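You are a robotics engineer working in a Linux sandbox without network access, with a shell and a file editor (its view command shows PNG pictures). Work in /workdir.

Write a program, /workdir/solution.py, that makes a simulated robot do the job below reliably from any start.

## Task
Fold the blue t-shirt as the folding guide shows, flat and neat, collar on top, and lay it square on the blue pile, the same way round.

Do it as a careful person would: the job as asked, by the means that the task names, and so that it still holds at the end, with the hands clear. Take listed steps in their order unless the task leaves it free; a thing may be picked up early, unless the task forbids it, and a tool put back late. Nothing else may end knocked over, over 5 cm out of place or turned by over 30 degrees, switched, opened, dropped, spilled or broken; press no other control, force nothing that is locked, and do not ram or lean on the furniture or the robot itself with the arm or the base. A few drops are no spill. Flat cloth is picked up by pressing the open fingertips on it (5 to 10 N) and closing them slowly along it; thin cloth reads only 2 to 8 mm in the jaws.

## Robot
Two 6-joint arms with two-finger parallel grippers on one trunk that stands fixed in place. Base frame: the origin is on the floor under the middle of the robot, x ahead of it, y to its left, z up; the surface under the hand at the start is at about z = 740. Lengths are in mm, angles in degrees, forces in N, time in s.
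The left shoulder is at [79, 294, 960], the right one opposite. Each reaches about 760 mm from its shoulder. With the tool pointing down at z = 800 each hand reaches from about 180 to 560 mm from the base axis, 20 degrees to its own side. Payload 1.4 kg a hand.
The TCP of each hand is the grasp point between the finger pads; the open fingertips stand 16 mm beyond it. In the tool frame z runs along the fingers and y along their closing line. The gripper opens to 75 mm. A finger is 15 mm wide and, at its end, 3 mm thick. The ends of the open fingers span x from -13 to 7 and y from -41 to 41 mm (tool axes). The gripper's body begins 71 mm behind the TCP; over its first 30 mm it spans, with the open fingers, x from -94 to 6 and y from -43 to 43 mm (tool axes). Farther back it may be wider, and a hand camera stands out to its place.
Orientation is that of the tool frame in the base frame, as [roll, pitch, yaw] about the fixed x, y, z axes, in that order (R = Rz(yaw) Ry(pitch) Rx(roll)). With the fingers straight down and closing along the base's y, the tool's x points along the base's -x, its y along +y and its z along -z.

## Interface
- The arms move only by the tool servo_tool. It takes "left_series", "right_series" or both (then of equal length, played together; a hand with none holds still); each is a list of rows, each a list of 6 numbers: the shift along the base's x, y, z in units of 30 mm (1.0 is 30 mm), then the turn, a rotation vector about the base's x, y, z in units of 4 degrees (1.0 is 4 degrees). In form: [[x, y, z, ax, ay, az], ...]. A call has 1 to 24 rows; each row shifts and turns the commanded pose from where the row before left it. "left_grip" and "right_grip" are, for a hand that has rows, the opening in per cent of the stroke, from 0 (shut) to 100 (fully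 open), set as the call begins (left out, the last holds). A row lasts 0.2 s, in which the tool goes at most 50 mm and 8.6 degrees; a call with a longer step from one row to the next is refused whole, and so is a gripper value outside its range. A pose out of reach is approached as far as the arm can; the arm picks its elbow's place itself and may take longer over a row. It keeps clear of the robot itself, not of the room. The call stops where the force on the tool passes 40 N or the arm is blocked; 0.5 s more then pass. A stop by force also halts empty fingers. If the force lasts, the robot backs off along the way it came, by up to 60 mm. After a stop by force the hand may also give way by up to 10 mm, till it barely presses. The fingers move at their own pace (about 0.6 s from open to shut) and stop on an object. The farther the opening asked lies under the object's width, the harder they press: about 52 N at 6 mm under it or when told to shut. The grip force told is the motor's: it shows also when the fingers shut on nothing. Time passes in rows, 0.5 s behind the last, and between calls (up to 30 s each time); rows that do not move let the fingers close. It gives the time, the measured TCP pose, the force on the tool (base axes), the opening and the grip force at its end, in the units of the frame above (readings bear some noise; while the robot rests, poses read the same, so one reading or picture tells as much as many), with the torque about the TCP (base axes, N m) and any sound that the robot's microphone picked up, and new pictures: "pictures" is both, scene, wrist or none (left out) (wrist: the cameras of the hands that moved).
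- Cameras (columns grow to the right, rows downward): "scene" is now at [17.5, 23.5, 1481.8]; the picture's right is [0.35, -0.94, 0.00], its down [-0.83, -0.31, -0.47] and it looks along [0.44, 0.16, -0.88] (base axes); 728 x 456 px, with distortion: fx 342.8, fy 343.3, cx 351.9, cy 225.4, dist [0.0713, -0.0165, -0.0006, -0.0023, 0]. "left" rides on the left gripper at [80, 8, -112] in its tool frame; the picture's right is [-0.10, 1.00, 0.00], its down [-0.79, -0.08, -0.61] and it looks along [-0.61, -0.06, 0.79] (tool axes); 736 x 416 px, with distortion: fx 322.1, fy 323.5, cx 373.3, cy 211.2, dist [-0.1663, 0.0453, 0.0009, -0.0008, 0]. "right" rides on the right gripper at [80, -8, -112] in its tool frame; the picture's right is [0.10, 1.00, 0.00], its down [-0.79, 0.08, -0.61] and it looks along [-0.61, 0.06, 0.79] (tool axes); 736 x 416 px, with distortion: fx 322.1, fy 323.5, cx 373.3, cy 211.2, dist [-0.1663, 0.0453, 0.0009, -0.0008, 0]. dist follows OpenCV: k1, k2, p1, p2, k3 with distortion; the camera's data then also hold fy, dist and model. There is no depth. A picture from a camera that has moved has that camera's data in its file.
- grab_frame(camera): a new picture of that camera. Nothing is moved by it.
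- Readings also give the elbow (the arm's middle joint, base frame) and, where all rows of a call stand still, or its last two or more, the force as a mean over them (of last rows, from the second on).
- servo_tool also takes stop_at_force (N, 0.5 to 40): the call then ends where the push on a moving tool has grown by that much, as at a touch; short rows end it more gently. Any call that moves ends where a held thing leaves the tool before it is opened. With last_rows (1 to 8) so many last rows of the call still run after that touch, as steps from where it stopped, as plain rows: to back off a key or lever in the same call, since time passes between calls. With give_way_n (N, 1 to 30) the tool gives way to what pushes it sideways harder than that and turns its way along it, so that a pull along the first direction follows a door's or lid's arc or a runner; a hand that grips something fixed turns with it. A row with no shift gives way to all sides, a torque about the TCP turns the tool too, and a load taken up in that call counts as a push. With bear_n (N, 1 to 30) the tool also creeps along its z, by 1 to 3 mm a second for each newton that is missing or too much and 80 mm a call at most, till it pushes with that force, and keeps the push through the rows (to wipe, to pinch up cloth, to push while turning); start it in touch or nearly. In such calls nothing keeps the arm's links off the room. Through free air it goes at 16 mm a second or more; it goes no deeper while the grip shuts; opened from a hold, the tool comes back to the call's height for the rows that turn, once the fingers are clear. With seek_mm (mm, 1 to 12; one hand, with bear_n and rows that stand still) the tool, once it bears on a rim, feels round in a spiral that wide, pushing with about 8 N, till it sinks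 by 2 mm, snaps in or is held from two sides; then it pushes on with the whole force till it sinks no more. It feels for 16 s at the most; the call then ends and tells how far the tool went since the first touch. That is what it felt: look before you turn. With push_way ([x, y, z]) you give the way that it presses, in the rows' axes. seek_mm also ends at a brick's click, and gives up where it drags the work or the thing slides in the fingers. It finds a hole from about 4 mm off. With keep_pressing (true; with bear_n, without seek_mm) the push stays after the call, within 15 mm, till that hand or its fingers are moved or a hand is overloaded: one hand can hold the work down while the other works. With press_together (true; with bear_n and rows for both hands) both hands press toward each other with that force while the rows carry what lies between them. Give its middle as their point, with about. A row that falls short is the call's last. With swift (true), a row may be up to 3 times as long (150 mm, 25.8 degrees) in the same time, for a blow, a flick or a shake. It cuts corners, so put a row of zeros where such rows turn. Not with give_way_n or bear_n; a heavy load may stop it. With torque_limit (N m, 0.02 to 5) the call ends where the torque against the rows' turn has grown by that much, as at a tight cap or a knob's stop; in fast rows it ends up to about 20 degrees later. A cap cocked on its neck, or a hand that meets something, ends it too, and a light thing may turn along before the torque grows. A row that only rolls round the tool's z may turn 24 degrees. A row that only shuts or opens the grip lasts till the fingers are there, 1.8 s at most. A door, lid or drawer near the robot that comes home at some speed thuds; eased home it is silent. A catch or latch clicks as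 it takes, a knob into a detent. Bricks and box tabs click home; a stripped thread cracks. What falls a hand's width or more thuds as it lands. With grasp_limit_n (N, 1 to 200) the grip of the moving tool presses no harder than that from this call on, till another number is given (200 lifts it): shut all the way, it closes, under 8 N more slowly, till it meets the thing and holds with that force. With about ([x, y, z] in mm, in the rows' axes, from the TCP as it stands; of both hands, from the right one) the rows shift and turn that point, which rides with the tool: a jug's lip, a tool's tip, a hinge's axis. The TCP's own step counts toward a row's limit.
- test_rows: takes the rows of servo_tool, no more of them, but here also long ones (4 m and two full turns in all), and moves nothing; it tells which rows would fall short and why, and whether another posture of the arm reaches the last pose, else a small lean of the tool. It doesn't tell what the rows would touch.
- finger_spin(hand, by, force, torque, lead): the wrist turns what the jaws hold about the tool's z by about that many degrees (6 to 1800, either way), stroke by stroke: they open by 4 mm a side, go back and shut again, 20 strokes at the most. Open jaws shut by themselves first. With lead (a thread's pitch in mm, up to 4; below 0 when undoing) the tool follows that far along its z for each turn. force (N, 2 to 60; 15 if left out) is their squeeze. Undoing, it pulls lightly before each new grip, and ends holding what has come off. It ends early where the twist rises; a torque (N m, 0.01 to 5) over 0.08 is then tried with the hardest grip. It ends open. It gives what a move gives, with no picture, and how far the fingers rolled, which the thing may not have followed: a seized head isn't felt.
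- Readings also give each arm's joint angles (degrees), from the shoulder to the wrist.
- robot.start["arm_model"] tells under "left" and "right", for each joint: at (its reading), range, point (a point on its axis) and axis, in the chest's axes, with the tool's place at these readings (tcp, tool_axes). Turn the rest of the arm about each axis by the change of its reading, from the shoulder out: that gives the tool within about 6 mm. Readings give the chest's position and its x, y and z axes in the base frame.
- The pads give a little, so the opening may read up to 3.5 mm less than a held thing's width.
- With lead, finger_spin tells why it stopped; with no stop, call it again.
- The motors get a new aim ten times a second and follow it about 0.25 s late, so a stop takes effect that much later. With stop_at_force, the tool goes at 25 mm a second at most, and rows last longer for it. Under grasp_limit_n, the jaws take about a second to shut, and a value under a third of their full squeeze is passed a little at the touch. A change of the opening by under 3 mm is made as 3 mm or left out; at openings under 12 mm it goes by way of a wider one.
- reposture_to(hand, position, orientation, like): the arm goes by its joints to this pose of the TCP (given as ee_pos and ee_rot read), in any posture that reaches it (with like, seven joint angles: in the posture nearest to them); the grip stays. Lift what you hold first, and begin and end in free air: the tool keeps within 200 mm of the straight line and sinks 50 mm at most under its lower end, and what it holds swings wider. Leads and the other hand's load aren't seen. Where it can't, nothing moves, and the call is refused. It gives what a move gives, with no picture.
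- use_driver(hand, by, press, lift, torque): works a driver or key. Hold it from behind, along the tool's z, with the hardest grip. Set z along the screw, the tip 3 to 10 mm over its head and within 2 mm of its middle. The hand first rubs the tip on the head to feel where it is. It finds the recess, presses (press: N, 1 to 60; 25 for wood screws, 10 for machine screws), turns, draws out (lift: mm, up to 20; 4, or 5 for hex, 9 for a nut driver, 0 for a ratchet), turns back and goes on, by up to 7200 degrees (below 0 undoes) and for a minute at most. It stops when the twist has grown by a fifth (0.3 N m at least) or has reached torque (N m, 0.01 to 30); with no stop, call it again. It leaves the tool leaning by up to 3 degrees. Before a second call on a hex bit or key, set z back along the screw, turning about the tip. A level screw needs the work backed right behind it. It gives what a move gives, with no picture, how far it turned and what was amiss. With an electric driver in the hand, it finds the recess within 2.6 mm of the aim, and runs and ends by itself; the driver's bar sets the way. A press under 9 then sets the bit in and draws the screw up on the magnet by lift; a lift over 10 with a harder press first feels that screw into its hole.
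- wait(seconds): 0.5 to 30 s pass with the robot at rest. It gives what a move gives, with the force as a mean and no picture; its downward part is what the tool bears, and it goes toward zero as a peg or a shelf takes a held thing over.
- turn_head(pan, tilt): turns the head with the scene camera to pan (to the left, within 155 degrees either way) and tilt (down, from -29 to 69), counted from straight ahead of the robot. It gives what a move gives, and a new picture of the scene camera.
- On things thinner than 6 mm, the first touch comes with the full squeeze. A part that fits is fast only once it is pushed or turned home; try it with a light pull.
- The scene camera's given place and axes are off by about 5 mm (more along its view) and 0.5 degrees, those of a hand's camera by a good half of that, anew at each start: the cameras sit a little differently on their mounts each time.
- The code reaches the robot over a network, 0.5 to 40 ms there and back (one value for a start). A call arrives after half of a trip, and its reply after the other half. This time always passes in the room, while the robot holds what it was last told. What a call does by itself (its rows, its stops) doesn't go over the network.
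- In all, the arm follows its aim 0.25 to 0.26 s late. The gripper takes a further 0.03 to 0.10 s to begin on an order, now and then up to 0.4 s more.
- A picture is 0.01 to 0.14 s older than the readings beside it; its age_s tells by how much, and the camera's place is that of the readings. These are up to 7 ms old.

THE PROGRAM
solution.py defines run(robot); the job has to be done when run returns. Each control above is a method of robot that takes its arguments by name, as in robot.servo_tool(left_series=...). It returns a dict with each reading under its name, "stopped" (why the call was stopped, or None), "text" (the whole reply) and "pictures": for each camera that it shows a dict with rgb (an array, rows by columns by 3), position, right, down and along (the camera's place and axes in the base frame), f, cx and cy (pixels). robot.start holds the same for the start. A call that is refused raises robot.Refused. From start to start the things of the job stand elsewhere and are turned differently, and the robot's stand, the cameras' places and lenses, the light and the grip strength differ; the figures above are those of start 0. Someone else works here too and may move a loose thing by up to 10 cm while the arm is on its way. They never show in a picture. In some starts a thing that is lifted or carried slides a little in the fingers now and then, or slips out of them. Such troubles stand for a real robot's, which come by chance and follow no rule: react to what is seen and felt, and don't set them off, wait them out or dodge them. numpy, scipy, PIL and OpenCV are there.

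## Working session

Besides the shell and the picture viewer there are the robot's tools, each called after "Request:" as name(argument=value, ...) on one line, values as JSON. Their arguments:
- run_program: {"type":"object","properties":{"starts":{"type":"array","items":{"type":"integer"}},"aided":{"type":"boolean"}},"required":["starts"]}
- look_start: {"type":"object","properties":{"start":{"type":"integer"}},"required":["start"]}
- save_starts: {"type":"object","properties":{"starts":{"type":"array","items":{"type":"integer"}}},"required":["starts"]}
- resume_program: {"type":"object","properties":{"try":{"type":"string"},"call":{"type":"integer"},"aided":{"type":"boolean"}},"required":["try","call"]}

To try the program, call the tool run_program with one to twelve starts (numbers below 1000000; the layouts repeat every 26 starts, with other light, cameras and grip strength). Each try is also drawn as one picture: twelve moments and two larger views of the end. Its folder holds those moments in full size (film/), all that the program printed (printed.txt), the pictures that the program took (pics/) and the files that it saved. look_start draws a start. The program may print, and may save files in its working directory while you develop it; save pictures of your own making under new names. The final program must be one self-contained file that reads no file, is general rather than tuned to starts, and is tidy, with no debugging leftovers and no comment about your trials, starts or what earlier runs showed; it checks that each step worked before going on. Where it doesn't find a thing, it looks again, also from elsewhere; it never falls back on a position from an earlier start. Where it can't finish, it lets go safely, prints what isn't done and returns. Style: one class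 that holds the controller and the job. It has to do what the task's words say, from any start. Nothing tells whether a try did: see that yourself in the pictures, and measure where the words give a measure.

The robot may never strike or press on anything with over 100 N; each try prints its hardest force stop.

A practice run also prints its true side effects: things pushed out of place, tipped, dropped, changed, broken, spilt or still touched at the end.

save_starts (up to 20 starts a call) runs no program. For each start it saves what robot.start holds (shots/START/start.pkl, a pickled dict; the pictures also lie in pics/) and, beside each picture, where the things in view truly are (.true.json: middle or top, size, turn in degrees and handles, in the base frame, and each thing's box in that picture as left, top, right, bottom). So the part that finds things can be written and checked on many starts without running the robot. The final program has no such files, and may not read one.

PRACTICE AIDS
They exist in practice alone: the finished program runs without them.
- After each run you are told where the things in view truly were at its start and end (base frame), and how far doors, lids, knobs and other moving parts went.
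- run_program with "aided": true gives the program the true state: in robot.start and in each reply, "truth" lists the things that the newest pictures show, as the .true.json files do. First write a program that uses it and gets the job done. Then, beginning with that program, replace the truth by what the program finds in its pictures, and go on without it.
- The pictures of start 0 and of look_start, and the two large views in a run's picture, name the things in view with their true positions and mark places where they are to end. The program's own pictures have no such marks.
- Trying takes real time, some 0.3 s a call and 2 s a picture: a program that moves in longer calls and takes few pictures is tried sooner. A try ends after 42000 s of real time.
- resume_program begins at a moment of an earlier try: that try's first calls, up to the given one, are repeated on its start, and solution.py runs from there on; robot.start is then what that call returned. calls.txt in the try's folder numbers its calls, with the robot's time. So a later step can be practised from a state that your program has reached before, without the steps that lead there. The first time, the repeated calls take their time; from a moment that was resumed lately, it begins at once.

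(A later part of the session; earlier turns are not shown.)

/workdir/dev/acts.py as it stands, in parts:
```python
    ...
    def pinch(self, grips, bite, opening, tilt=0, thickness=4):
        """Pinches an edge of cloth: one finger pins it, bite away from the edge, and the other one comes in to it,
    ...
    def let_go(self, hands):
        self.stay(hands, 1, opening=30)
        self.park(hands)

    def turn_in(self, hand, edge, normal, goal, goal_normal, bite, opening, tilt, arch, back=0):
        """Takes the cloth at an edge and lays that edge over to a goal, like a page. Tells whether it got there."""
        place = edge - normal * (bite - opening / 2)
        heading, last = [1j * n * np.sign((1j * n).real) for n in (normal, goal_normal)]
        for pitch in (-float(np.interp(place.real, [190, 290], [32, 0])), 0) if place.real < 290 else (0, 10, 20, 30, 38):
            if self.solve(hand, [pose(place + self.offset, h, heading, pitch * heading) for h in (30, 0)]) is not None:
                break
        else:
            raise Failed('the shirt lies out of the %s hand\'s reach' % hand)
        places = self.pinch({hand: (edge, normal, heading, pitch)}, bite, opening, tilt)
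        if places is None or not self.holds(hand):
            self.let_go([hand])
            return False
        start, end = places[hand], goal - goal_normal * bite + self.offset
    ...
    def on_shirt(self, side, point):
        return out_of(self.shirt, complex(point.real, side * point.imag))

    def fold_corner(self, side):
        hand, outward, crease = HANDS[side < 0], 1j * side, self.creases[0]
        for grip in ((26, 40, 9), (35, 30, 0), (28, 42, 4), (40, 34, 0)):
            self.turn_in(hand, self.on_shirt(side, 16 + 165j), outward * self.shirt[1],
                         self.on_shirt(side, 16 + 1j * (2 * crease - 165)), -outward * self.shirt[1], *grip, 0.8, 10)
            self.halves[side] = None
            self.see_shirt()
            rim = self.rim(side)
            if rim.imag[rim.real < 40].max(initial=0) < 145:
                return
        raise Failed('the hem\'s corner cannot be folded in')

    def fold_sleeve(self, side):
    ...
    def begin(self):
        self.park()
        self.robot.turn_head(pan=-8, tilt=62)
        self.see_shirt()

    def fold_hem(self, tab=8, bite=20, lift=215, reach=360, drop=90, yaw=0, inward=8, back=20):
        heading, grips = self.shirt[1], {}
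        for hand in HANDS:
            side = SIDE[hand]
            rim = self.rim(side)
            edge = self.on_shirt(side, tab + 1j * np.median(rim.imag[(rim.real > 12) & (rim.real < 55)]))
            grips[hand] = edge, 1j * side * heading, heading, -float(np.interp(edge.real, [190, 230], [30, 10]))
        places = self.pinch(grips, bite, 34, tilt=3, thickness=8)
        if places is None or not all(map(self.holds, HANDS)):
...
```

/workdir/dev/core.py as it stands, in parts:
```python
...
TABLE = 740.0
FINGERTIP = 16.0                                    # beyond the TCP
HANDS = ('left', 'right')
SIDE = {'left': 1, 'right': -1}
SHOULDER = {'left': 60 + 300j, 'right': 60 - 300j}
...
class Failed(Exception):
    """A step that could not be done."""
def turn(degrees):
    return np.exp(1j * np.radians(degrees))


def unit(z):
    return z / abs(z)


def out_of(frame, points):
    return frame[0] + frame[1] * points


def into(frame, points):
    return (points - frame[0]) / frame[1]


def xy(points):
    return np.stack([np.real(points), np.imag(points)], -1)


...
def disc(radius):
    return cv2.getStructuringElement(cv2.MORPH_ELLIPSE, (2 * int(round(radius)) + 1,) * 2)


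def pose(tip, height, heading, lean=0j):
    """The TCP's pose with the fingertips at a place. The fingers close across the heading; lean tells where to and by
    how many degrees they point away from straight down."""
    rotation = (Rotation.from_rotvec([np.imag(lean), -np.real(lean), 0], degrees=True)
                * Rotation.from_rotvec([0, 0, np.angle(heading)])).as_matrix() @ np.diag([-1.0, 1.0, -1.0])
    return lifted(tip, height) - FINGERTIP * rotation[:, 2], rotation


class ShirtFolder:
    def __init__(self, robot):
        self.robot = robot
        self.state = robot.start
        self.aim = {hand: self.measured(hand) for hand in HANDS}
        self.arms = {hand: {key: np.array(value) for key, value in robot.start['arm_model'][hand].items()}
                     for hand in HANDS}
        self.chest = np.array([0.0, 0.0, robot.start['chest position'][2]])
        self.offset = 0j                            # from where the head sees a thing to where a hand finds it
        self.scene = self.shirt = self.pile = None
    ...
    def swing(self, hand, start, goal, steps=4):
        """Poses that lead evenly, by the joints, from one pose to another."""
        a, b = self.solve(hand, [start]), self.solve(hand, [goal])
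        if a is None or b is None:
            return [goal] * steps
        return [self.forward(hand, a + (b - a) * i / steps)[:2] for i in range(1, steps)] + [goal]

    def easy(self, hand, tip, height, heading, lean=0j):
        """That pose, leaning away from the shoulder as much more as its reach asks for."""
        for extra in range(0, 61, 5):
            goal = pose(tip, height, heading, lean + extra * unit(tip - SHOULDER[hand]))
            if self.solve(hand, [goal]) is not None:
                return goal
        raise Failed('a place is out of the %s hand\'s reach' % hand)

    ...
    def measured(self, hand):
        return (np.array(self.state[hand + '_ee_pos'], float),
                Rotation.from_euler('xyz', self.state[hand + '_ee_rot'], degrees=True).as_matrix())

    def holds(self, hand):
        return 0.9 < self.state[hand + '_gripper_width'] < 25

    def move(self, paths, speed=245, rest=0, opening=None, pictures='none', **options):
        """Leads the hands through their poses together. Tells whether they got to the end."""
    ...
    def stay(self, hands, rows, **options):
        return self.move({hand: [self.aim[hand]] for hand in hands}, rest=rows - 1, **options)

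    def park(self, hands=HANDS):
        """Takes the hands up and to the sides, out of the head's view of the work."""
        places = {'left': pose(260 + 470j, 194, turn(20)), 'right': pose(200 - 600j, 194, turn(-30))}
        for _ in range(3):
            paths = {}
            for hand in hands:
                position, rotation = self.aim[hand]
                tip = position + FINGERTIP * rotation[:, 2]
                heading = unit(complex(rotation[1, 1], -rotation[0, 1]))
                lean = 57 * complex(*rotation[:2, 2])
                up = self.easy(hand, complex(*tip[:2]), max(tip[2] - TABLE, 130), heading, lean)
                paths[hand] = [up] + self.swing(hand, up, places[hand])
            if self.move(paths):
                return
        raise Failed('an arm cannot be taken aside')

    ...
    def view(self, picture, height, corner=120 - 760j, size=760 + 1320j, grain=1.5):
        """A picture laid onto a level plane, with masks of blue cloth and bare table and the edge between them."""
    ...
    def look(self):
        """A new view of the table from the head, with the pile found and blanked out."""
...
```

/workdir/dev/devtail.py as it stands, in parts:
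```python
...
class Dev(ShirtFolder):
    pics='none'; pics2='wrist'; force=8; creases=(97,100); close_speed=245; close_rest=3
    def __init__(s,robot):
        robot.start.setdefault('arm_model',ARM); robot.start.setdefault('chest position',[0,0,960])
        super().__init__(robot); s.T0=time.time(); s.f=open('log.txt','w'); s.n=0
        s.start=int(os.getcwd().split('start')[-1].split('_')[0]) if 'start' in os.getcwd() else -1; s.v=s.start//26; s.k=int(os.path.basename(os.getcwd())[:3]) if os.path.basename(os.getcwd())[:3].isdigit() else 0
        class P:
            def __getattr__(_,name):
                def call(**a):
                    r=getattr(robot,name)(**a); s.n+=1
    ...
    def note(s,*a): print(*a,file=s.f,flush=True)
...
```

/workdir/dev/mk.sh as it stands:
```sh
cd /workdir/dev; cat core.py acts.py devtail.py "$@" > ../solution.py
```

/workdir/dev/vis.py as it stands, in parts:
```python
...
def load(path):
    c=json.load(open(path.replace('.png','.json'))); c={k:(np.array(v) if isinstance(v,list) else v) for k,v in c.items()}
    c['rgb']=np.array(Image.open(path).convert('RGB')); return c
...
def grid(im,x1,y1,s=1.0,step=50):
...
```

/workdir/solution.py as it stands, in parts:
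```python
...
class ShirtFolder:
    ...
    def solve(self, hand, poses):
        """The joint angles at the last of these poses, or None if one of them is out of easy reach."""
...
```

View /tmp/a.png

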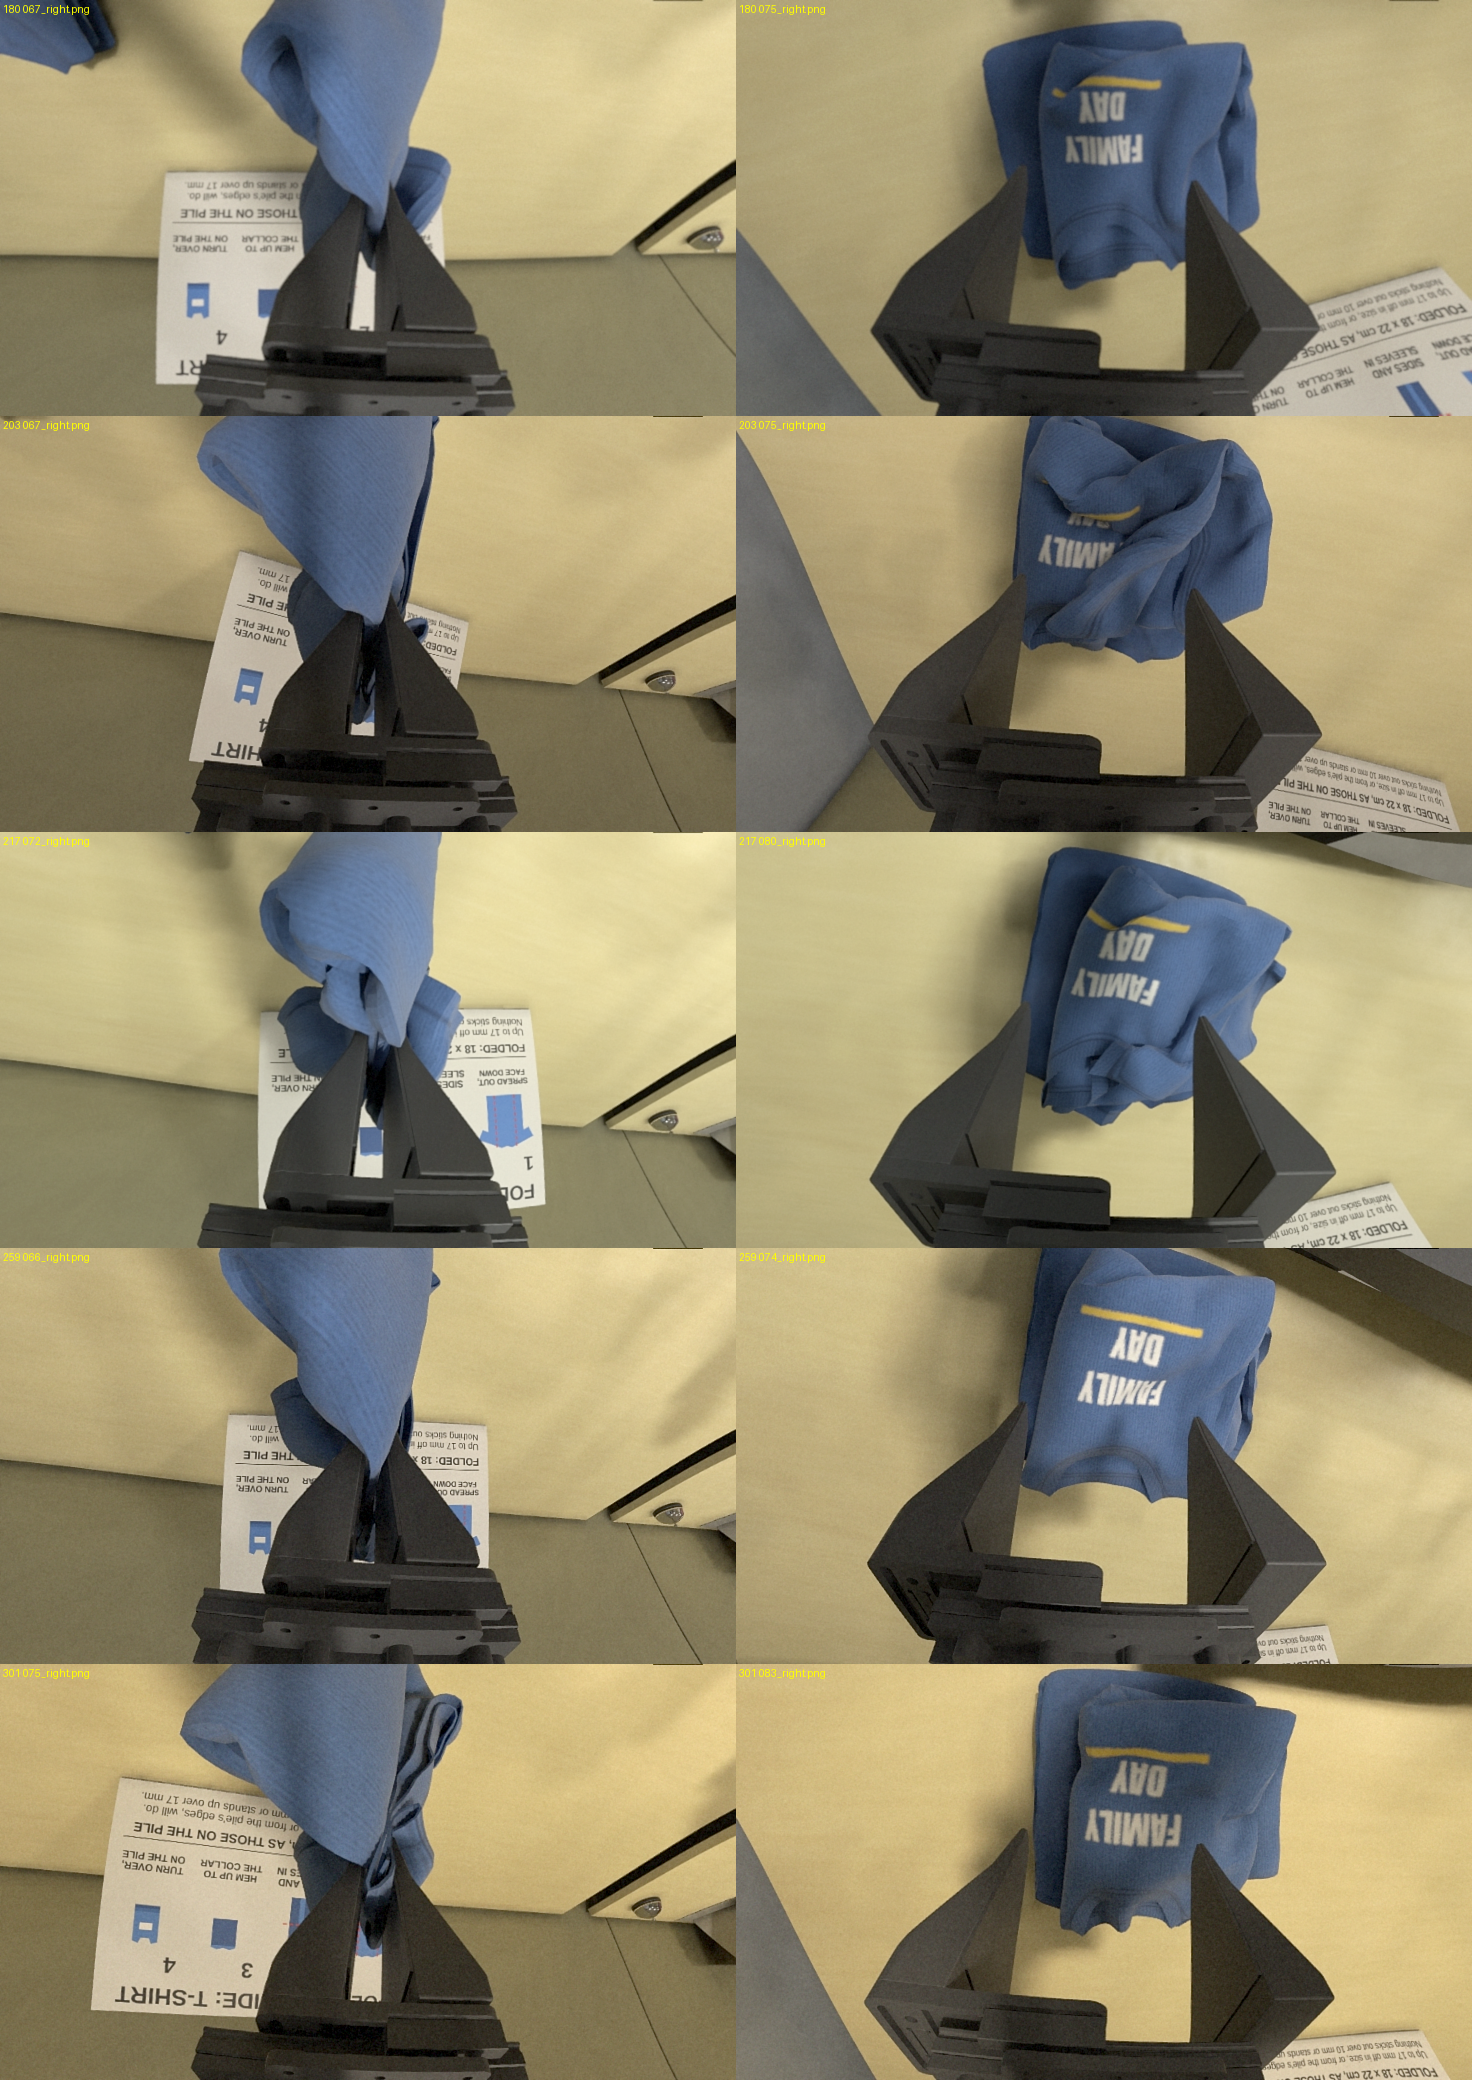

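```bash
cd /workdir/dev; python3 - <<'E'
c=open('core.py').read()
c=c.replace('''class ShirtFolder:
''','''def parts(position, rotation):
    """The tip, height, heading and lean of a pose."""
    tip, fingers = position + FINGERTIP * rotation[:, 2], rotation[:, 2]
    lean = np.degrees(np.arctan2(np.hypot(*fingers[:2]), -fingers[2])) * np.exp(1j * np.arctan2(fingers[1], fingers[0]))
    roll = pose(0j, 0, 1, lean)[1].T @ rotation
    return complex(*tip[:2]), tip[2] - TABLE, complex(roll[0, 0], -roll[1, 0]), lean


class ShirtFolder:
''')
a=c.index("                position, rotation = self.aim[hand]\n                tip = position"); b=c.index("                paths[hand] = [up]")
c=c[:a]+"""                tip, height, heading, lean = parts(*self.aim[hand])
                up = self.easy(hand, tip, max(height, 130), heading, lean)
"""+c[b:]
open('core.py','w').write(c)
s=open('acts.py').read()
s=s.replace("""        self.stay(hands, 1, opening=30)
        self.park(hands)
""","""        self.stay(hands, 1, opening=28)
        self.move({hand: [(self.aim[hand][0] - 40 * self.aim[hand][1][:, 2], self.aim[hand][1])] for hand in hands}, speed=100)
        self.park(hands)
""")
s=s.replace("(-float(np.interp(place.real, [190, 290], [32, 0])), 0)","(-float(np.interp(place.real, [200, 290], [18, 0])), 0)")
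s=s.replace("pose(place + self.offset, h, heading, pitch * heading) for h in (30, 0)","pose(place + 25 * unit(place - SHOULDER[hand]), h, heading, pitch * heading) for h in (30, 0)")
s=s.replace("""            self.turn_in(hand, self.on_shirt(side, 16 + 165j), outward * self.shirt[1],
                         self.on_shirt(side, 16 + 1j""","""            tab = max(16, NEAREST - self.on_shirt(side, 165j).real, NEAREST - self.on_shirt(side, 30j).real)
            self.turn_in(hand, self.on_shirt(side, tab + 165j), outward * self.shirt[1],
                         self.on_shirt(side, tab + 1j""")
a=s.index("    def fold_hem(")
s=s[:a]+'''    def pair(self, middle, across, height, roll, lean):
        """Poses for both hands, across to the left and to the right of a middle, the right one mirroring the left."""
        heading = -1j * unit(across)
        return {hand: self.easy(hand, middle + side * across, height, heading * turn(side * roll),
                                complex(lean.real, -side * lean.imag) * heading) for hand, side in SIDE.items()}

    def move_both(self, pairs, **options):
        return self.move({hand: [pair[hand] for pair in pairs] for hand in HANDS}, speed=150, **options)

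    def fold_hem(self, bite=20, lift=215, reach=426, drop=35, roll=140, lean=22 + 55j):
        heading, grips = self.shirt[1], {}
        tab = max(10, *[NEAREST - self.on_shirt(side, 80j).real for side in (1, -1)])
        for hand, side in SIDE.items():
            rim = self.rim(side)
            edge = self.on_shirt(side, tab + 1j * np.median(rim.imag[(rim.real > tab) & (rim.real < tab + 40)]))
            grips[hand] = edge, 1j * side * heading, heading, -12
        places = self.pinch(grips, bite, 34, tilt=3, thickness=8)
        if places is None or not all(map(self.holds, HANDS)):
            raise Failed('hem')
        across = 1j * heading * (abs(places['left'] - places['right']) / 2 + 3)
        middle = np.mean(list(places.values())) + 8 * heading
        top = middle + (250 - middle.real) * heading
        self.move_both([self.pair(middle, across, 70, 0, -10 + 15j), self.pair(top, across, lift, 60, 45j)])
        self.look()
        cloth = into((top - self.offset, heading), self.scene.grid[self.patch() > 0])
        cloth = cloth[abs(cloth.imag) < 130]
        far = np.percentile(cloth.real, 99.9)
        chest = cloth.imag[abs(cloth.real - far + 50) < 15]
        self.shirt = out_of((top - self.offset, heading), complex(far - 442, np.percentile(chest, [2, 98]).mean())), heading
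        self.note('neck seen', np.round(out_of(self.shirt, 434)))
        fold, end = [out_of(self.shirt, u) + self.offset for u in (215, reach - tab)]
        start = into((fold, heading), top)
        first, last = complex(start.real, lift), complex(abs(end - fold), drop)
        pairs = []
        for share in np.arange(1, 9) / 8:
            spoke = first * (last / first) ** share
            pairs.append(self.pair(fold + heading * complex(spoke.real, start.imag * (1 - share)), across, spoke.imag,
                                   60 + (roll - 60) * share, 45j + (lean - 45j) * share))
        self.move_both(pairs, pictures=self.pics2)
        self.let_go(HANDS)

    def patch(self):
        """The mask of the shirt in the newest view."""
        _, labels, stats, _ = cv2.connectedComponentsWithStats(cv2.morphologyEx(self.scene.bare, cv2.MORPH_OPEN, disc(3)))
        return np.uint8(labels == 1 + stats[1:, cv2.CC_STAT_AREA].argmax())

    def find_packet(self):
        self.look()
        cloth = self.scene.grid[self.patch() > 0]
        (x, y), _, angle = cv2.minAreaRect(np.float32(xy(cloth)))
        heading = max(turn(angle + np.arange(4) * 90), key=lambda h: (h / self.shirt[1]).real)
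        local = into((complex(x, y), heading), cloth)
        low, high = [complex(np.percentile(local.real, p), np.percentile(local.imag, p)) for p in (3, 97)]
        self.packet, self.size = (out_of((complex(x, y), heading), (low + high) / 2), heading), (high - low) / 0.94
        self.cloth = into(self.packet, cloth)
        self.note('packet', np.round(self.packet[0]), round(np.angle(heading, deg=True), 1), np.round(self.size))

    def corner(self, side):
        return self.cloth[np.argmax(side * self.cloth.imag - self.cloth.real)]

    def tow(self, edge, normal, target, level, flip, bite=34, opening=48, tilt=18, flop=35):
        """Takes the packet at an edge with the right hand and lays it down in another frame, turned over or not."""
        def poses(frame, edge, normal, heading, level, way):
            return [self.easy('right', out_of(frame, edge - (bite + back) * normal) + self.offset, level + height, heading,
                              -lean * normal * frame[1]) for back, height, lean in way]

        length = np.max(((edge - self.cloth) / normal).real) - bite
        heading = 1j * normal * np.sign((1j * normal).real)
        grip = out_of(self.packet, edge), normal * self.packet[1], heading * self.packet[1], 5
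        if self.pinch({'right': grip}, bite, opening, tilt, 18) is None or not self.holds('right'):
            raise Failed('scoop')
        up = [(0, 30, tilt), (0.15 * length, 0.55 * length, 15), (0.35 * length, 0.9 * length, 8), (0.4 * length, length + level + 25, 0)]
        self.move({'right': poses(self.packet, edge, normal, grip[2], 0, up)}, speed=150, pictures=self.pics2)
        if flip:
            edge, normal, heading = np.conj([edge, normal, heading])
        down = [(length + 20, length + 25, 0), (length + 5, length + 5, 0), (0.7 * length, 0.75 * length, 10), (0.4 * length, 0.45 * length, 20),
                (25, 45, flop), (0, 24, flop)]
        path = poses(target, edge, normal, heading * target[1], level, down)
        self.move({'right': path[:1]}, speed=200)
        self.move({'right': path[1:]}, speed=150, pictures=self.pics2)
        self.let_go(['right'])

    def tidy(self, target, bite=26):
        heading, grips = self.packet[1], {}
        for hand, side in SIDE.items():
            along = self.corner(side).real + 10
            edge = along + 1j * side * np.max(side * self.cloth.imag[abs(self.cloth.real - along - 6) < 4])
            grips[hand] = out_of(self.packet, edge), 1j * side * heading, heading, 0
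        places = self.pinch(grips, bite, 42, tilt=15, thickness=16)
        if places is None or not all(map(self.holds, HANDS)):
            raise Failed('tidy')
        middle, across = np.mean(list(places.values())), (places['left'] - places['right']) / 2
        half = max(abs(across) + 3, 88 - bite)
        self.move_both([self.pair(middle + 10 * heading, half * unit(across), 60, 10, 25j),
                        self.pair(middle + 90 * heading, 1j * half * heading, 230, 70, 10 + 45j)], pictures=self.pics2)
        self.move_both([self.pair(out_of(target, u) + self.offset, 1j * half * target[1], height, roll, 10 + 45j)
                        for u, height, roll in ((115, 225, 70), (50, 165, 50), (-10, 105, 30), (-70, 45, 10), (-100, 22, 0))])
        self.let_go(HANDS)
'''
open('acts.py','w').write(s)
c=open('core.py').read()
c=c.replace("HANDS = (","NEAREST = 208.0                                     # the least x at which a hand works clear of the robot's base\nHANDS = (",1)
open('core.py','w').write(c)
d=open('devtail.py').read()
d=d.replace("creases=(97,100)","creases=(86,97)").replace("pics2='wrist'","pics2='both'")
open('devtail.py','w').write(d)
E
cat > p2.py <<'E'
def inspect(b):
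    Q=b.pile
    g=b.easy('right',out_of(Q,-25+0j),200,Q[1],-15*Q[1])
    b.move({'right':b.swing('right',b.aim['right'],g)},opening=75,pictures='wrist')
def grip(b,kind):
    if kind=='side': return 25+1j*np.min(b.cloth.imag[abs(b.cloth.real-25)<4]),-1j
    c=b.corner(1 if kind=='left' else -1); return c,unit(c)
def rest(b,v):
    b.fold_hem(); b.find_packet()
    T=(complex(410,np.clip(b.packet[0].imag,0,60)),1+0j)
    b.tow(*grip(b,['side','left','right'][v%3]),T,0,True); b.shirt=T; b.find_packet()
    b.tidy(T); b.find_packet()
    b.tow(*grip(b,['right','side'][v%2]),b.pile,62,False)
    b.look(); inspect(b)
def run(robot):
    b=Dev(robot); v=b.v
    try:
        b.begin()
        for side in (1,-1): b.fold_corner(side); b.fold_sleeve(side)
        b.note('HALVES',b.halves,b.offset)
        rest(b,v)
    except Failed as e: print('FAILED',e); b.note('FAILED',e)
E
cat > dry.py <<'E'
def run(robot):
    b=Dev(robot); b.begin(); b.locate=lambda *a:(0j,1)
    for v in range(3):
        b.pile=(338-425j,turn(-8)); b.shirt=(223-15j,turn(-2)); b.rim=lambda s:np.arange(0,400)+92j
        rest(b,v); print(v,b.state['time_s'])
E
cd ..; sh dev/mk.sh p2.py dry.py; python3 dev/fake.py 24 /workdir/runs/028_start180/pics/061_scene.png; sh dev/mk.sh p2.py
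```

```text
Traceback (most recent call last):
  File "/workdir/dev/fake.py", line 30, in <module>
    r=R(); ns['run'](r); print('time',r.r['time_s'])
           ~~~~~~~~~^^^
  File "solution.py", line 644, in run
    b=Dev(robot); b.begin(); b.locate=lambda *a:(0j,1)
                  ~~~~~~~^^
  File "solution.py", line 482, in begin
    self.see_shirt()
    ~~~~~~~~~~~~~~^^
  File "solution.py", line 431, in see_shirt
    self.note('shirt', np.round(self.shirt[0]), round(np.angle(self.shirt[1], deg=True), 1), round(share, 2),
                                ~~~~~~~~~~^^^
TypeError: 'NoneType' object is not subscriptable
```

```bash
cd /workdir; sed -i 's/b.begin(); b.locate/b.park(); b.locate/' dev/dry.py; sh dev/mk.sh p2.py dry.py; python3 dev/fake.py 24 /workdir/runs/028_start180/pics/061_scene.png 2>&1 | head -60; sh dev/mk.sh p2.py; cd /tmp/x; python3 - <<'E'
exec(open('/workdir/solution.py').read())
print(parts(*pose(300+20j,50,turn(120),20-50j)),turn(120))
E
```

```text
Traceback (most recent call last):
  File "/workdir/dev/fake.py", line 30, in <module>
    r=R(); ns['run'](r); print('time',r.r['time_s'])
           ~~~~~~~~~^^^
  File "solution.py", line 647, in run
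    rest(b,v); print(v,b.state['time_s'])
    ~~~~^^^^^
  File "solution.py", line 629, in rest
    b.fold_hem(); b.find_packet()
    ~~~~~~~~~~^^
  File "solution.py", line 520, in fold_hem
    pairs.append(self.pair(fold + heading * complex(spoke.real, start.imag * (1 - share)), across, spoke.imag,
                 ~~~~~~~~~^^^^^^^^^^^^^^^^^^^^^^^^^^^^^^^^^^^^^^^^^^^^^^^^^^^^^^^^^^^^^^^^^^^^^^^^^^^^^^^^^^^^
  File "solution.py", line 487, in pair
    return {hand: self.easy(hand, middle + side * across, height, heading * turn(side * roll),
                  ~~~~~~~~~^^^^^^^^^^^^^^^^^^^^^^^^^^^^^^^^^^^^^^^^^^^^^^^^^^^^^^^^^^^^^^^^^^^
  File "solution.py", line 147, in easy
    raise Failed('a place is out of the %s hand\'s reach' % hand)
Failed: a place is out of the left hand's reach
((300+20j), np.float64(50.0), (-0.49999999999999994+0.8660254037844387j), np.complex128(20.000000000000004-50.00000000000001j)) (-0.4999999999999998+0.8660254037844387j)
```

```bash
cd /tmp/x; cat > /tmp/t.py <<'E'
import pickle
exec(open('/workdir/solution.py').read())
R=SimpleNamespace(start=pickle.load(open(f'/workdir/shots/24/start.pkl','rb'))); b=Dev(R)
for tip in (490+70j,580+70j,490+230j,490-10j,490-90j):
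  print(tip)
  for lean in (45j,55j,10+55j,22+55j,30+55j,40+50j,20+65j,30+65j,-20+40j,-30+30j):
    best=None
    for roll in range(60,181,10):
        q=b.solve('left',[pose(tip,35,turn(roll*s),lean*s) for s in (.5,.75,1)])
        q1=b.solve('left',[pose(tip,35,turn(roll),lean)])
        if q is not None: best=(roll,q.round(),q1 is not None, (-pose(tip,35,turn(roll),lean)[1][:,0]).round(2),(pose(tip,35,turn(roll),lean)[1][:,1]).round(2))
    print('  ',lean,best)
E
python3 /tmp/t.py
```

```text
(490+70j)
   45j None
   55j None
   (10+55j) None
   (22+55j) None
   (30+55j) None
   (40+50j) (60, array([ 45.,  66.,  61.,  66., 153., 114.]), True, array([0.15, 0.43, 0.89]), array([-0.81,  0.57, -0.14]))
   (20+65j) None
   (30+65j) None
   (-20+40j) None
   (-30+30j) None
(580+70j)
   45j None
   55j None
   (10+55j) None
   (22+55j) None
   (30+55j) None
   (40+50j) None
   (20+65j) None
   (30+65j) None
   (-20+40j) None
   (-30+30j) None
(490+230j)
   45j (80, array([ 21.,  62.,  59.,  78., 131., 109.]), True, array([0.17, 0.7 , 0.7 ]), array([-0.98,  0.12,  0.12]))
   55j None
   (10+55j) (70, array([ 25.,  62.,  65.,  74., 143., 106.]), True, array([0.26, 0.51, 0.82]), array([-0.95,  0.27,  0.14]))
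   (22+55j) (80, array([ 27.,  51.,  89.,  50., 149., 112.]), True, array([-0.  ,  0.54,  0.84]), array([-0.95,  0.27, -0.18]))
   (30+55j) (80, array([ 28.,  47., 100.,  33., 153., 108.]), True, array([-0.07,  0.54,  0.84]), array([-0.9 ,  0.33, -0.28]))
   (40+50j) (90, array([ 28.,  40., 119.,   0., 152., 106.]), True, array([-0.27,  0.66,  0.7 ]), array([-0.78,  0.27, -0.56]))
   (20+65j) (60, array([ 29.,  66.,  65.,  76., 155., 107.]), True, array([0.32, 0.28, 0.9 ]), array([-0.91,  0.37,  0.21]))
   (30+65j) (70, array([ 31.,  57.,  85.,  55., 161., 113.]), True, array([0.06, 0.32, 0.95]), array([-0.92,  0.39, -0.08]))
   (-20+40j) None
   (-30+30j) None
(490-10j)
   45j None
   55j None
   (10+55j) None
   (22+55j) None
   (30+55j) None
   (40+50j) None
   (20+65j) None
   (30+65j) None
   (-20+40j) None
   (-30+30j) None
(490-90j)
   45j None
   55j None
   (10+55j) None
   (22+55j) None
   (30+55j) None
   (40+50j) None
   (20+65j) None
   (30+65j) None
   (-20+40j) None
   (-30+30j) None
```

```bash
cd /tmp/x; sed -i 's/    best=None/    best=None; lean=np.conj(lean)/' /tmp/t.py; python3 /tmp/t.py | sed 's/array//g'
```

```text
(490+70j)
   -45j (100, ([  9.,  53.,  93.,  24.,  46., 113.]), True, ([-0.17,  0.7 , -0.7 ]), ([-0.98, -0.12,  0.12]))
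   -55j (100, ([  8.,  57.,  94.,  18.,  36., 113.]), True, ([-0.17,  0.56, -0.81]), ([-0.98, -0.1 ,  0.14]))
   (10-55j) (90, ([  8.,  54., 104.,  -3.,  38., 110.]), True, ([ 0.08,  0.57, -0.81]), ([-0.99, -0.08, -0.15]))
   (22-55j) (80, ([  9.,  53., 114., -28.,  42., 107.]), True, ([ 0.33,  0.6 , -0.73]), ([-0.89, -0.07, -0.45]))
   (30-55j) (80, ([  9.,  54., 120., -44.,  46., 111.]), True, ([ 0.38,  0.61, -0.69]), ([-0.82, -0.12, -0.55]))
   (40-50j) (80, ([ 12.,  54., 127., -59.,  55., 111.]), True, ([ 0.41,  0.69, -0.59]), ([-0.72, -0.16, -0.67]))
   (20-65j) (80, ([  7.,  60., 111., -37.,  32., 113.]), True, ([ 0.34,  0.45, -0.83]), ([-0.9 , -0.1 , -0.42]))
   (30-65j) (70, ([  8.,  62., 116., -56.,  37., 109.]), True, ([ 0.55,  0.5 , -0.67]), ([-0.74, -0.1 , -0.67]))
   (-20-40j) (110, ([ 10.,  68.,  59.,  68.,  48., 114.]), True, ([-0.43,  0.76, -0.48]), ([-0.85, -0.15,  0.51]))
   (-30-30j) None
(580+70j)
   -45j None
   -55j None
   (10-55j) (90, ([  6.,  69.,  71.,  17.,  38., 108.]), True, ([ 0.08,  0.57, -0.81]), ([-0.99, -0.08, -0.15]))
   (22-55j) (80, ([  7.,  64.,  85.,  -9.,  41., 105.]), True, ([ 0.33,  0.6 , -0.73]), ([-0.89, -0.07, -0.45]))
   (30-55j) (80, ([  8.,  63.,  93., -26.,  44., 109.]), True, ([ 0.38,  0.61, -0.69]), ([-0.82, -0.12, -0.55]))
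   (40-50j) (80, ([  9.,  61., 102., -40.,  53., 110.]), True, ([ 0.41,  0.69, -0.59]), ([-0.72, -0.16, -0.67]))
   (20-65j) (80, ([  6.,  70.,  82., -16.,  31., 111.]), True, ([ 0.34,  0.45, -0.83]), ([-0.9 , -0.1 , -0.42]))
   (30-65j) (70, ([  6.,  70.,  89., -36.,  36., 107.]), True, ([ 0.55,  0.5 , -0.67]), ([-0.74, -0.1 , -0.67]))
   (-20-40j) None
   (-30-30j) None
(490+230j)
   -45j (130, ([-12.,  54.,  90.,  47.,  46., 114.]), True, ([-0.64,  0.54, -0.54]), ([-0.77, -0.45,  0.45]))
   -55j (130, ([-14.,  60.,  85.,  53.,  37., 107.]), True, ([-0.64,  0.44, -0.63]), ([-0.77, -0.37,  0.53]))
   (10-55j) (130, ([-14.,  55.,  99.,  32.,  34., 113.]), True, ([-0.57,  0.39, -0.72]), ([-0.8 , -0.43,  0.41]))
   (22-55j) (120, ([-15.,  52., 112.,   4.,  31., 112.]), True, ([-0.32,  0.42, -0.85]), ([-0.89, -0.44,  0.12]))
   (30-55j) (110, ([-15.,  53., 118., -15.,  30., 109.]), True, ([-0.09,  0.47, -0.88]), ([-0.9 , -0.41, -0.13]))
   (40-50j) (100, ([-14.,  53., 126., -39.,  35., 107.]), True, ([ 0.13,  0.6 , -0.79]), ([-0.82, -0.38, -0.43]))
   (20-65j) (120, ([-16.,  60., 103.,  14.,  22., 106.]), True, ([-0.32,  0.28, -0.9 ]), ([-0.91, -0.37,  0.21]))
   (30-65j) (110, ([-16.,  60., 113., -18.,  20., 112.]), True, ([-0.06,  0.32, -0.95]), ([-0.92, -0.39, -0.08]))
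   (-20-40j) (130, ([ -9.,  69.,  57.,  84.,  55., 111.]), True, ([-0.69,  0.66, -0.28]), ([-0.65, -0.41,  0.65]))
   (-30-30j) None
(490-10j)
   -45j (80, ([ 19.,  58.,  85.,  20.,  48., 106.]), True, ([ 0.17,  0.7 , -0.7 ]), ([-0.98,  0.12, -0.12]))
   -55j (80, ([ 17.,  61.,  88.,   9.,  39., 108.]), True, ([ 0.17,  0.56, -0.81]), ([-0.98,  0.1 , -0.14]))
   (10-55j) (80, ([ 18.,  57., 100., -12.,  43., 114.]), True, ([ 0.25,  0.58, -0.78]), ([-0.96,  0.02, -0.29]))
   (22-55j) (70, ([ 19.,  56., 109., -32.,  50., 108.]), True, ([ 0.48,  0.6 , -0.64]), ([-0.82,  0.04, -0.57]))
   (30-55j) (70, ([ 21.,  56., 114., -46.,  54., 110.]), True, ([ 0.51,  0.63, -0.59]), ([-0.75, -0.01, -0.67]))
   (40-50j) (70, ([ 23.,  56., 120., -57.,  65., 108.]), True, ([ 0.52,  0.71, -0.47]), ([-0.64, -0.03, -0.77]))
   (20-65j) (70, ([ 18.,  63., 106., -43.,  40., 115.]), True, ([ 0.49,  0.46, -0.74]), ([-0.83, -0.02, -0.56]))
   (30-65j) (60, ([ 19.,  63., 110., -58.,  46., 107.]), True, ([ 0.67,  0.51, -0.55]), ([-0.63, -0.01, -0.78]))
   (-20-40j) None
   (-30-30j) None
(490-90j)
   -45j None
   -55j (70, ([ 26.,  66.,  77.,   5.,  43., 110.]), True, ([ 0.34,  0.54, -0.77]), ([-0.94,  0.2 , -0.28]))
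   (10-55j) (70, ([ 27.,  62.,  89., -13.,  49., 114.]), True, ([ 0.41,  0.57, -0.71]), ([-0.9 ,  0.12, -0.42]))
   (22-55j) (60, ([ 29.,  60.,  98., -30.,  57., 105.]), True, ([ 0.61,  0.59, -0.53]), ([-0.72,  0.14, -0.68]))
   (30-55j) (60, ([ 30.,  60., 103., -42.,  63., 106.]), True, ([ 0.63,  0.62, -0.46]), ([-0.65,  0.09, -0.76]))
   (40-50j) (70, ([ 33.,  59., 109., -51.,  74., 113.]), True, ([ 0.52,  0.71, -0.47]), ([-0.64, -0.03, -0.77]))
   (20-65j) (60, ([ 27.,  66.,  96., -42.,  48., 112.]), True, ([ 0.63,  0.46, -0.63]), ([-0.73,  0.06, -0.68]))
   (30-65j) (60, ([ 29.,  67., 101., -55.,  55., 112.]), True, ([ 0.67,  0.51, -0.55]), ([-0.63, -0.01, -0.78]))
   (-20-40j) None
   (-30-30j) None
```

```bash
cd /workdir/dev; python3 - <<'E'
s=open('acts.py').read()
a=s.index("    def pair("); b=s.index("    def patch(")
s=s[:a]+'''    def both(self, way, **options):
        """Moves the hands side by side, their fingers closing along the cloth. Each step of the way is (middle,
        step from there to the left hand, height, forward lean)."""
        return self.move({hand: [self.easy(hand, middle + side * across, height, -side * unit(across),
                                           (-30 * side - 1j * lean) * unit(across)) for middle, across, height, lean in way]
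                          for hand, side in SIDE.items()}, **{'speed': 150, **options})

    def take_end(self, left, right, *grip):
        """Pinches the near end of the cloth at two places. Gives the middle and the step from there to the left hand."""
        across = unit(left - right)
        places = self.pinch({'left': (left, 1j * across, -across, 30), 'right': (right, 1j * across, across, 30)}, *grip)
        if places is None or not all(map(self.holds, HANDS)):
            raise Failed('end')
        return (places['left'] + places['right']) / 2, (places['left'] - places['right']) / 2

    def fold_hem(self, bite=24, lift=200, reach=426, drop=34):
        heading = self.shirt[1]
        left, right = [self.on_shirt(side, self.halves[side][0] - 24j) for side in (1, -1)]
        short = 232 - min(left.real, right.real) - self.offset.real
        if short > 0:
            middle, across = (left + right) / 2 + self.offset + max(short, 15) * heading, (left - right) / 2
            self.move({hand: self.swing(hand, self.aim[hand], pose(middle + side * across, 120, -1j * side * heading, -30j * side * heading))
                       for hand, side in SIDE.items()}, opening=0)
            self.both([(middle, across, 12, 0)], speed=245)
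            press = dict(bear_n=3, push_way=[0, 0, -1])
            self.stay(HANDS, 4, **press)
            self.both([(middle + (short + 4) * heading, across, 12, 0)], speed=50, **press, pictures=self.pics2)
            self.aim = {hand: (self.measured(hand)[0], self.aim[hand][1]) for hand in HANDS}
            self.both([(middle + (short + 4) * heading, across, 40, 0)])
            self.park(); self.look()
            cloth = into(self.shirt, self.scene.grid[self.patch() > 0])
            left, right = [p + heading * cloth.real[abs(cloth.imag - into(self.shirt, p).imag) < 5].min() for p in (left, right)]
            self.note('pushed', short, np.round([left, right]))
        middle, across = self.take_end(left, right, bite, 36, 6, 8)
        across = 1j * heading * (abs(across) + 1)
        top = middle + (240 - middle.real) * heading
        self.both([(middle, across, 70, 10), (top, across, lift, 20)])
        self.look()
        cloth = into((top - self.offset, heading), self.scene.grid[cv2.morphologyEx(self.scene.bare, cv2.MORPH_OPEN, disc(2)) > 0])
        cloth = cloth[(abs(cloth.imag) < 130) & (cloth.real < 425)]
        far = np.percentile(cloth.real, 99.9)
        self.shirt = top - self.offset + (far - 442) * heading, heading
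        self.note('neck seen', np.round(out_of(self.shirt, 434)))
        fold, end = [out_of(self.shirt, u) + self.offset for u in (215, reach - bite)]
        start = into((fold, heading), top)
        first, last = complex(start.real, lift), complex(abs(end - fold), drop)
        way = []
        for share in np.arange(1, 9) / 8:
            spoke = first * (last / first) ** share
            way.append((fold + heading * spoke.real, across, spoke.imag, 20 - 40 * share))
        self.both(way, pictures=self.pics2)
        self.stay(HANDS, 1, opening=24)
        self.both([(end + 20 * heading, across, drop, -20)])
        self.park()

'''+s[b:]
a=s.index("    def tidy(")
s=s[:a]+'''    def tidy(self, target, bite=28):
        ends = []
        for side in (1, -1):
            v = self.corner(side).imag - 22 * side
            ends.append(out_of(self.packet, complex(self.cloth.real[abs(self.cloth.imag - v) < 4].min(), v)))
        middle, across = self.take_end(*ends, bite, 42, 15, 16)
        heading, half = self.packet[1], max(abs(across) + 2, 58)
        self.both([(middle + 10 * heading, half * unit(across), 60, 15), (middle + 90 * heading, 1j * half * heading, 225, 10)], pictures=self.pics2)
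        self.both([(out_of(target, u) + self.offset, 1j * half * target[1], height, lean)
                   for u, height, lean in ((120, 215, 10), (50, 150, 15), (-10, 95, 25), (-60, 45, 35), (-85, 22, 35))])
        self.let_go(HANDS)
'''
open('acts.py','w').write(s)
E
cd ..; sed -i "s/b.rim=lambda/b.halves={1:[90j],-1:[90j]}; b.rim=lambda/" dev/dry.py; sh dev/mk.sh p2.py dry.py; python3 dev/fake.py 24 /workdir/runs/028_start180/pics/061_scene.png 2>&1 | head -60; sh dev/mk.sh p2.py
```

```text
0 95.8
unreachable right [ 425.   12. 1008.] [39. 53. 19. 88. 87. 10.] 8
unreachable right [ 434.   23. 1008.] [38. 56. 14. 88. 86. 17.] 8
unreachable right [ 505.  106. 1006.] [37. 68.  2. 77. 87. 81.] 17
unreachable right [495.  95. 987.] [37. 69.  2. 81. 88. 80.] 18
unreachable right [481.  79. 967.] [37. 71.  2. 87. 88. 80.] 21
unreachable right [466.  62. 947.] [36. 72.  2. 88. 88. 79.] 18
unreachable right [451.  46. 928.] [36. 74.  2. 88. 88. 78.] 42
unreachable right [440.  33. 911.] [ 35. 118.   2.  88.  87.  76.] 398
unreachable right [428.  20. 894.] [ 35. 118.   2.  88.  86.  75.] 380
unreachable right [416.   7. 877.] [ 34. 118.   2.  88.  85.  74.] 363
unreachable right [405.  -6. 860.] [ 33. 118.   2.  88.  84.  73.] 347
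unreachable right [389. -23. 841.] [ 31. 118.   2.  88.  82.  71.] 333
unreachable right [374. -39. 822.] [ 30. 118.   2.  88.  79.  69.] 321
unreachable right [359. -56. 803.] [ 27. 118.   2.  88.  76.  67.] 311
unreachable right [351. -65. 793.] [ 26. 118.   2.  88.  75.  66.] 302
unreachable right [342. -75. 782.] [ 25. 118.   2.  88.  74.  65.] 293
unreachable right [342. -75. 782.] [ 25. 118.   2.  88.  74.  65.] 293
unreachable right [337. -80. 793.] [ 24. 118.   2.  88.  74.  64.] 301
unreachable right [332. -86. 804.] [ 24. 118.   2.  88.  73.  63.] 308
unreachable right [327. -92. 815.] [ 23. 118.   2.  88.  73.  62.] 316
unreachable right [327. -92. 852.] [ 23. 118.   2.  88.  72.  62.] 343
unreachable right [327. -92. 888.] [ 23. 118.   2.  88.  72.  61.] 373
unreachable right [ 347. -135.  889.] [ 17. 118.   2.  88.  76.  56.] 371
unreachable right [ 367. -179.  890.] [ 11. 118.   2.  88.  78.  48.] 368
unreachable right [ 388. -222.  891.] [  4. 118.   2.  88.  80.  42.] 365
unreachable right [ 387. -260.  894.] [ -1. 118.   2.  88.  80.  35.] 364
unreachable right [ 386. -297.  898.] [ -7. 118.   2.  88.  81.  29.] 363
unreachable right [ 385. -334.  901.] [-12. 118.   2.  88.  82.  23.] 363
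unreachable right [ 384. -371.  904.] [-17. 118.   2.  88.  84.  18.] 364
unreachable right [ 367. -405.  910.] [-23. 118.   2.  88.  84.  12.] 366
unreachable right [ 350. -438.  915.] [-28. 118.   2.  88.  85.   6.] 368
unreachable right [ 333. -472.  921.] [-34. 118.   2.  88.  86.   0.] 371
unreachable right [ 317. -506.  926.] [-39. 118.   2.  88.  87.  -5.] 375
unreachable right [ 287. -529.  933.] [-44. 118.   2.  88.  88. -12.] 380
unreachable right [ 258. -553.  941.] [-50. 118.   2.  88.  88. -18.] 385
unreachable right [ 229. -576.  948.] [-55. 118.   2.  88.  89. -24.] 391
unreachable right [ 200. -600.  955.] [-61. 118.   2.  88.  91. -29.] 396
unreachable right [ 231. -578.  949.] [-55. 118.   2.  88.  89. -31.] 393
unreachable right [ 261. -556.  943.] [-49. 118.   2.  88.  88. -33.] 390
unreachable right [ 292. -534.  936.] [-43. 118.   2.  88.  87. -34.] 386
unreachable right [ 323. -512.  930.] [-37. 118.   2.  88.  86. -35.] 382
unreachable right [ 340. -478.  925.] [-31. 118.   2.  88.  85. -37.] 380
unreachable right [ 357. -444.  919.] [-25. 118.   2.  88.  84. -38.] 378
unreachable right [ 375. -410.  914.] [-19. 118.   2.  88.  83. -40.] 376
unreachable right [ 392. -376.  909.] [-13. 118.   2.  88.  82. -41.] 374
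unreachable right [ 392. -338.  904.] [ -7. 118.   2.  88.  80. -43.] 373
unreachable right [ 392. -300.  900.] [ -1. 118.   2.  88.  79. -44.] 373
unreachable right [ 392. -261.  896.] [  5. 118.   2.  88.  78. -46.] 372
unreachable right [ 392. -223.  891.] [ 11. 118.   2.  88.  77. -47.] 372
unreachable right [ 374. -189.  888.] [ 17. 118.   2.  88.  76. -49.] 373
unreachable right [ 356. -155.  885.] [ 23. 118.   2.  88.  74. -51.] 373
unreachable right [ 338. -122.  882.] [ 29. 118.   2.  88.  73. -52.] 374
unreachable right [320. -88. 878.] [ 35. 118.   2.  88.  72. -53.] 375
unreachable right [324. -88. 836.] [ 36. 118.   2.  88.  73. -53.] 339
unreachable right [328. -88. 793.] [ 36. 118.   2.  88.  73. -53.] 306
unreachable right [328. -88. 782.] [ 36. 118.   2.  88.  73. -53.] 298
unreachable right [328. -88. 771.] [ 36. 118.   2.  88.  73. -53.] 290
unreachable right [328. -88. 771.] [ 36. 118.   2.  88.  73. -53.] 290
unreachable right [328. -88. 771.] [ 36. 118.   2.  88.  73. -53.] 290
```

```bash
cd /workdir; python3 - <<'E'
c=open('dev/core.py').read()
c=c.replace("""            goal = pose(tip, height, heading, lean + extra * unit(tip - SHOULDER[hand]))
            if self.solve(hand, [goal]) is not None:
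                return goal
""","""            if self.solve(hand, [pose(tip + 10 * outward, height, heading, lean + extra * outward)]) is not None:
                return pose(tip, height, heading, lean + extra * outward)
""").replace("        for extra in range(0, 61, 5):\n","        outward = unit(tip - SHOULDER[hand])\n        for extra in range(0, 81, 5):\n")
open('dev/core.py','w').write(c)
E
sed -i 's/T=(complex(410,np.clip(b.packet\[0\].imag,0,60)),1+0j)/T=(395-10j,1+0j)/' dev/p2.py; sh dev/mk.sh p2.py dry.py; python3 dev/fake.py 24 /workdir/runs/028_start180/pics/061_scene.png 2>&1 | head -20; sh dev/mk.sh p2.py
```

```text
0 96.0
unreachable right [ 347. -516.  866.] [-45.  53.  61.  88.  63. -44.] 4
unreachable right [ 347. -523.  877.] [-45.  54.  57.  88.  64. -45.] 25
1 190.8999999999999
2 285.79999999999984
time 285.79999999999984
```

```bash
cd /workdir; python3 - <<'E'
c=open('dev/acts.py').read()
c=c.replace("[(self.aim[hand][0] - 40 * self.aim[hand][1][:, 2], self.aim[hand][1])] for hand in hands}, speed=100)","[self.easy(hand, *parts(self.aim[hand][0] - 40 * self.aim[hand][1][:, 2], self.aim[hand][1]))] for hand in hands}, speed=100)")
open('dev/acts.py','w').write(c)
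E
sh dev/mk.sh p2.py dry.py; python3 dev/fake.py 24 /workdir/runs/028_start180/pics/061_scene.png 2>&1 | head -20; sh dev/mk.sh p2.py
```

```text
0 95.8
1 190.29999999999993
2 284.9999999999999
time 284.9999999999999
```

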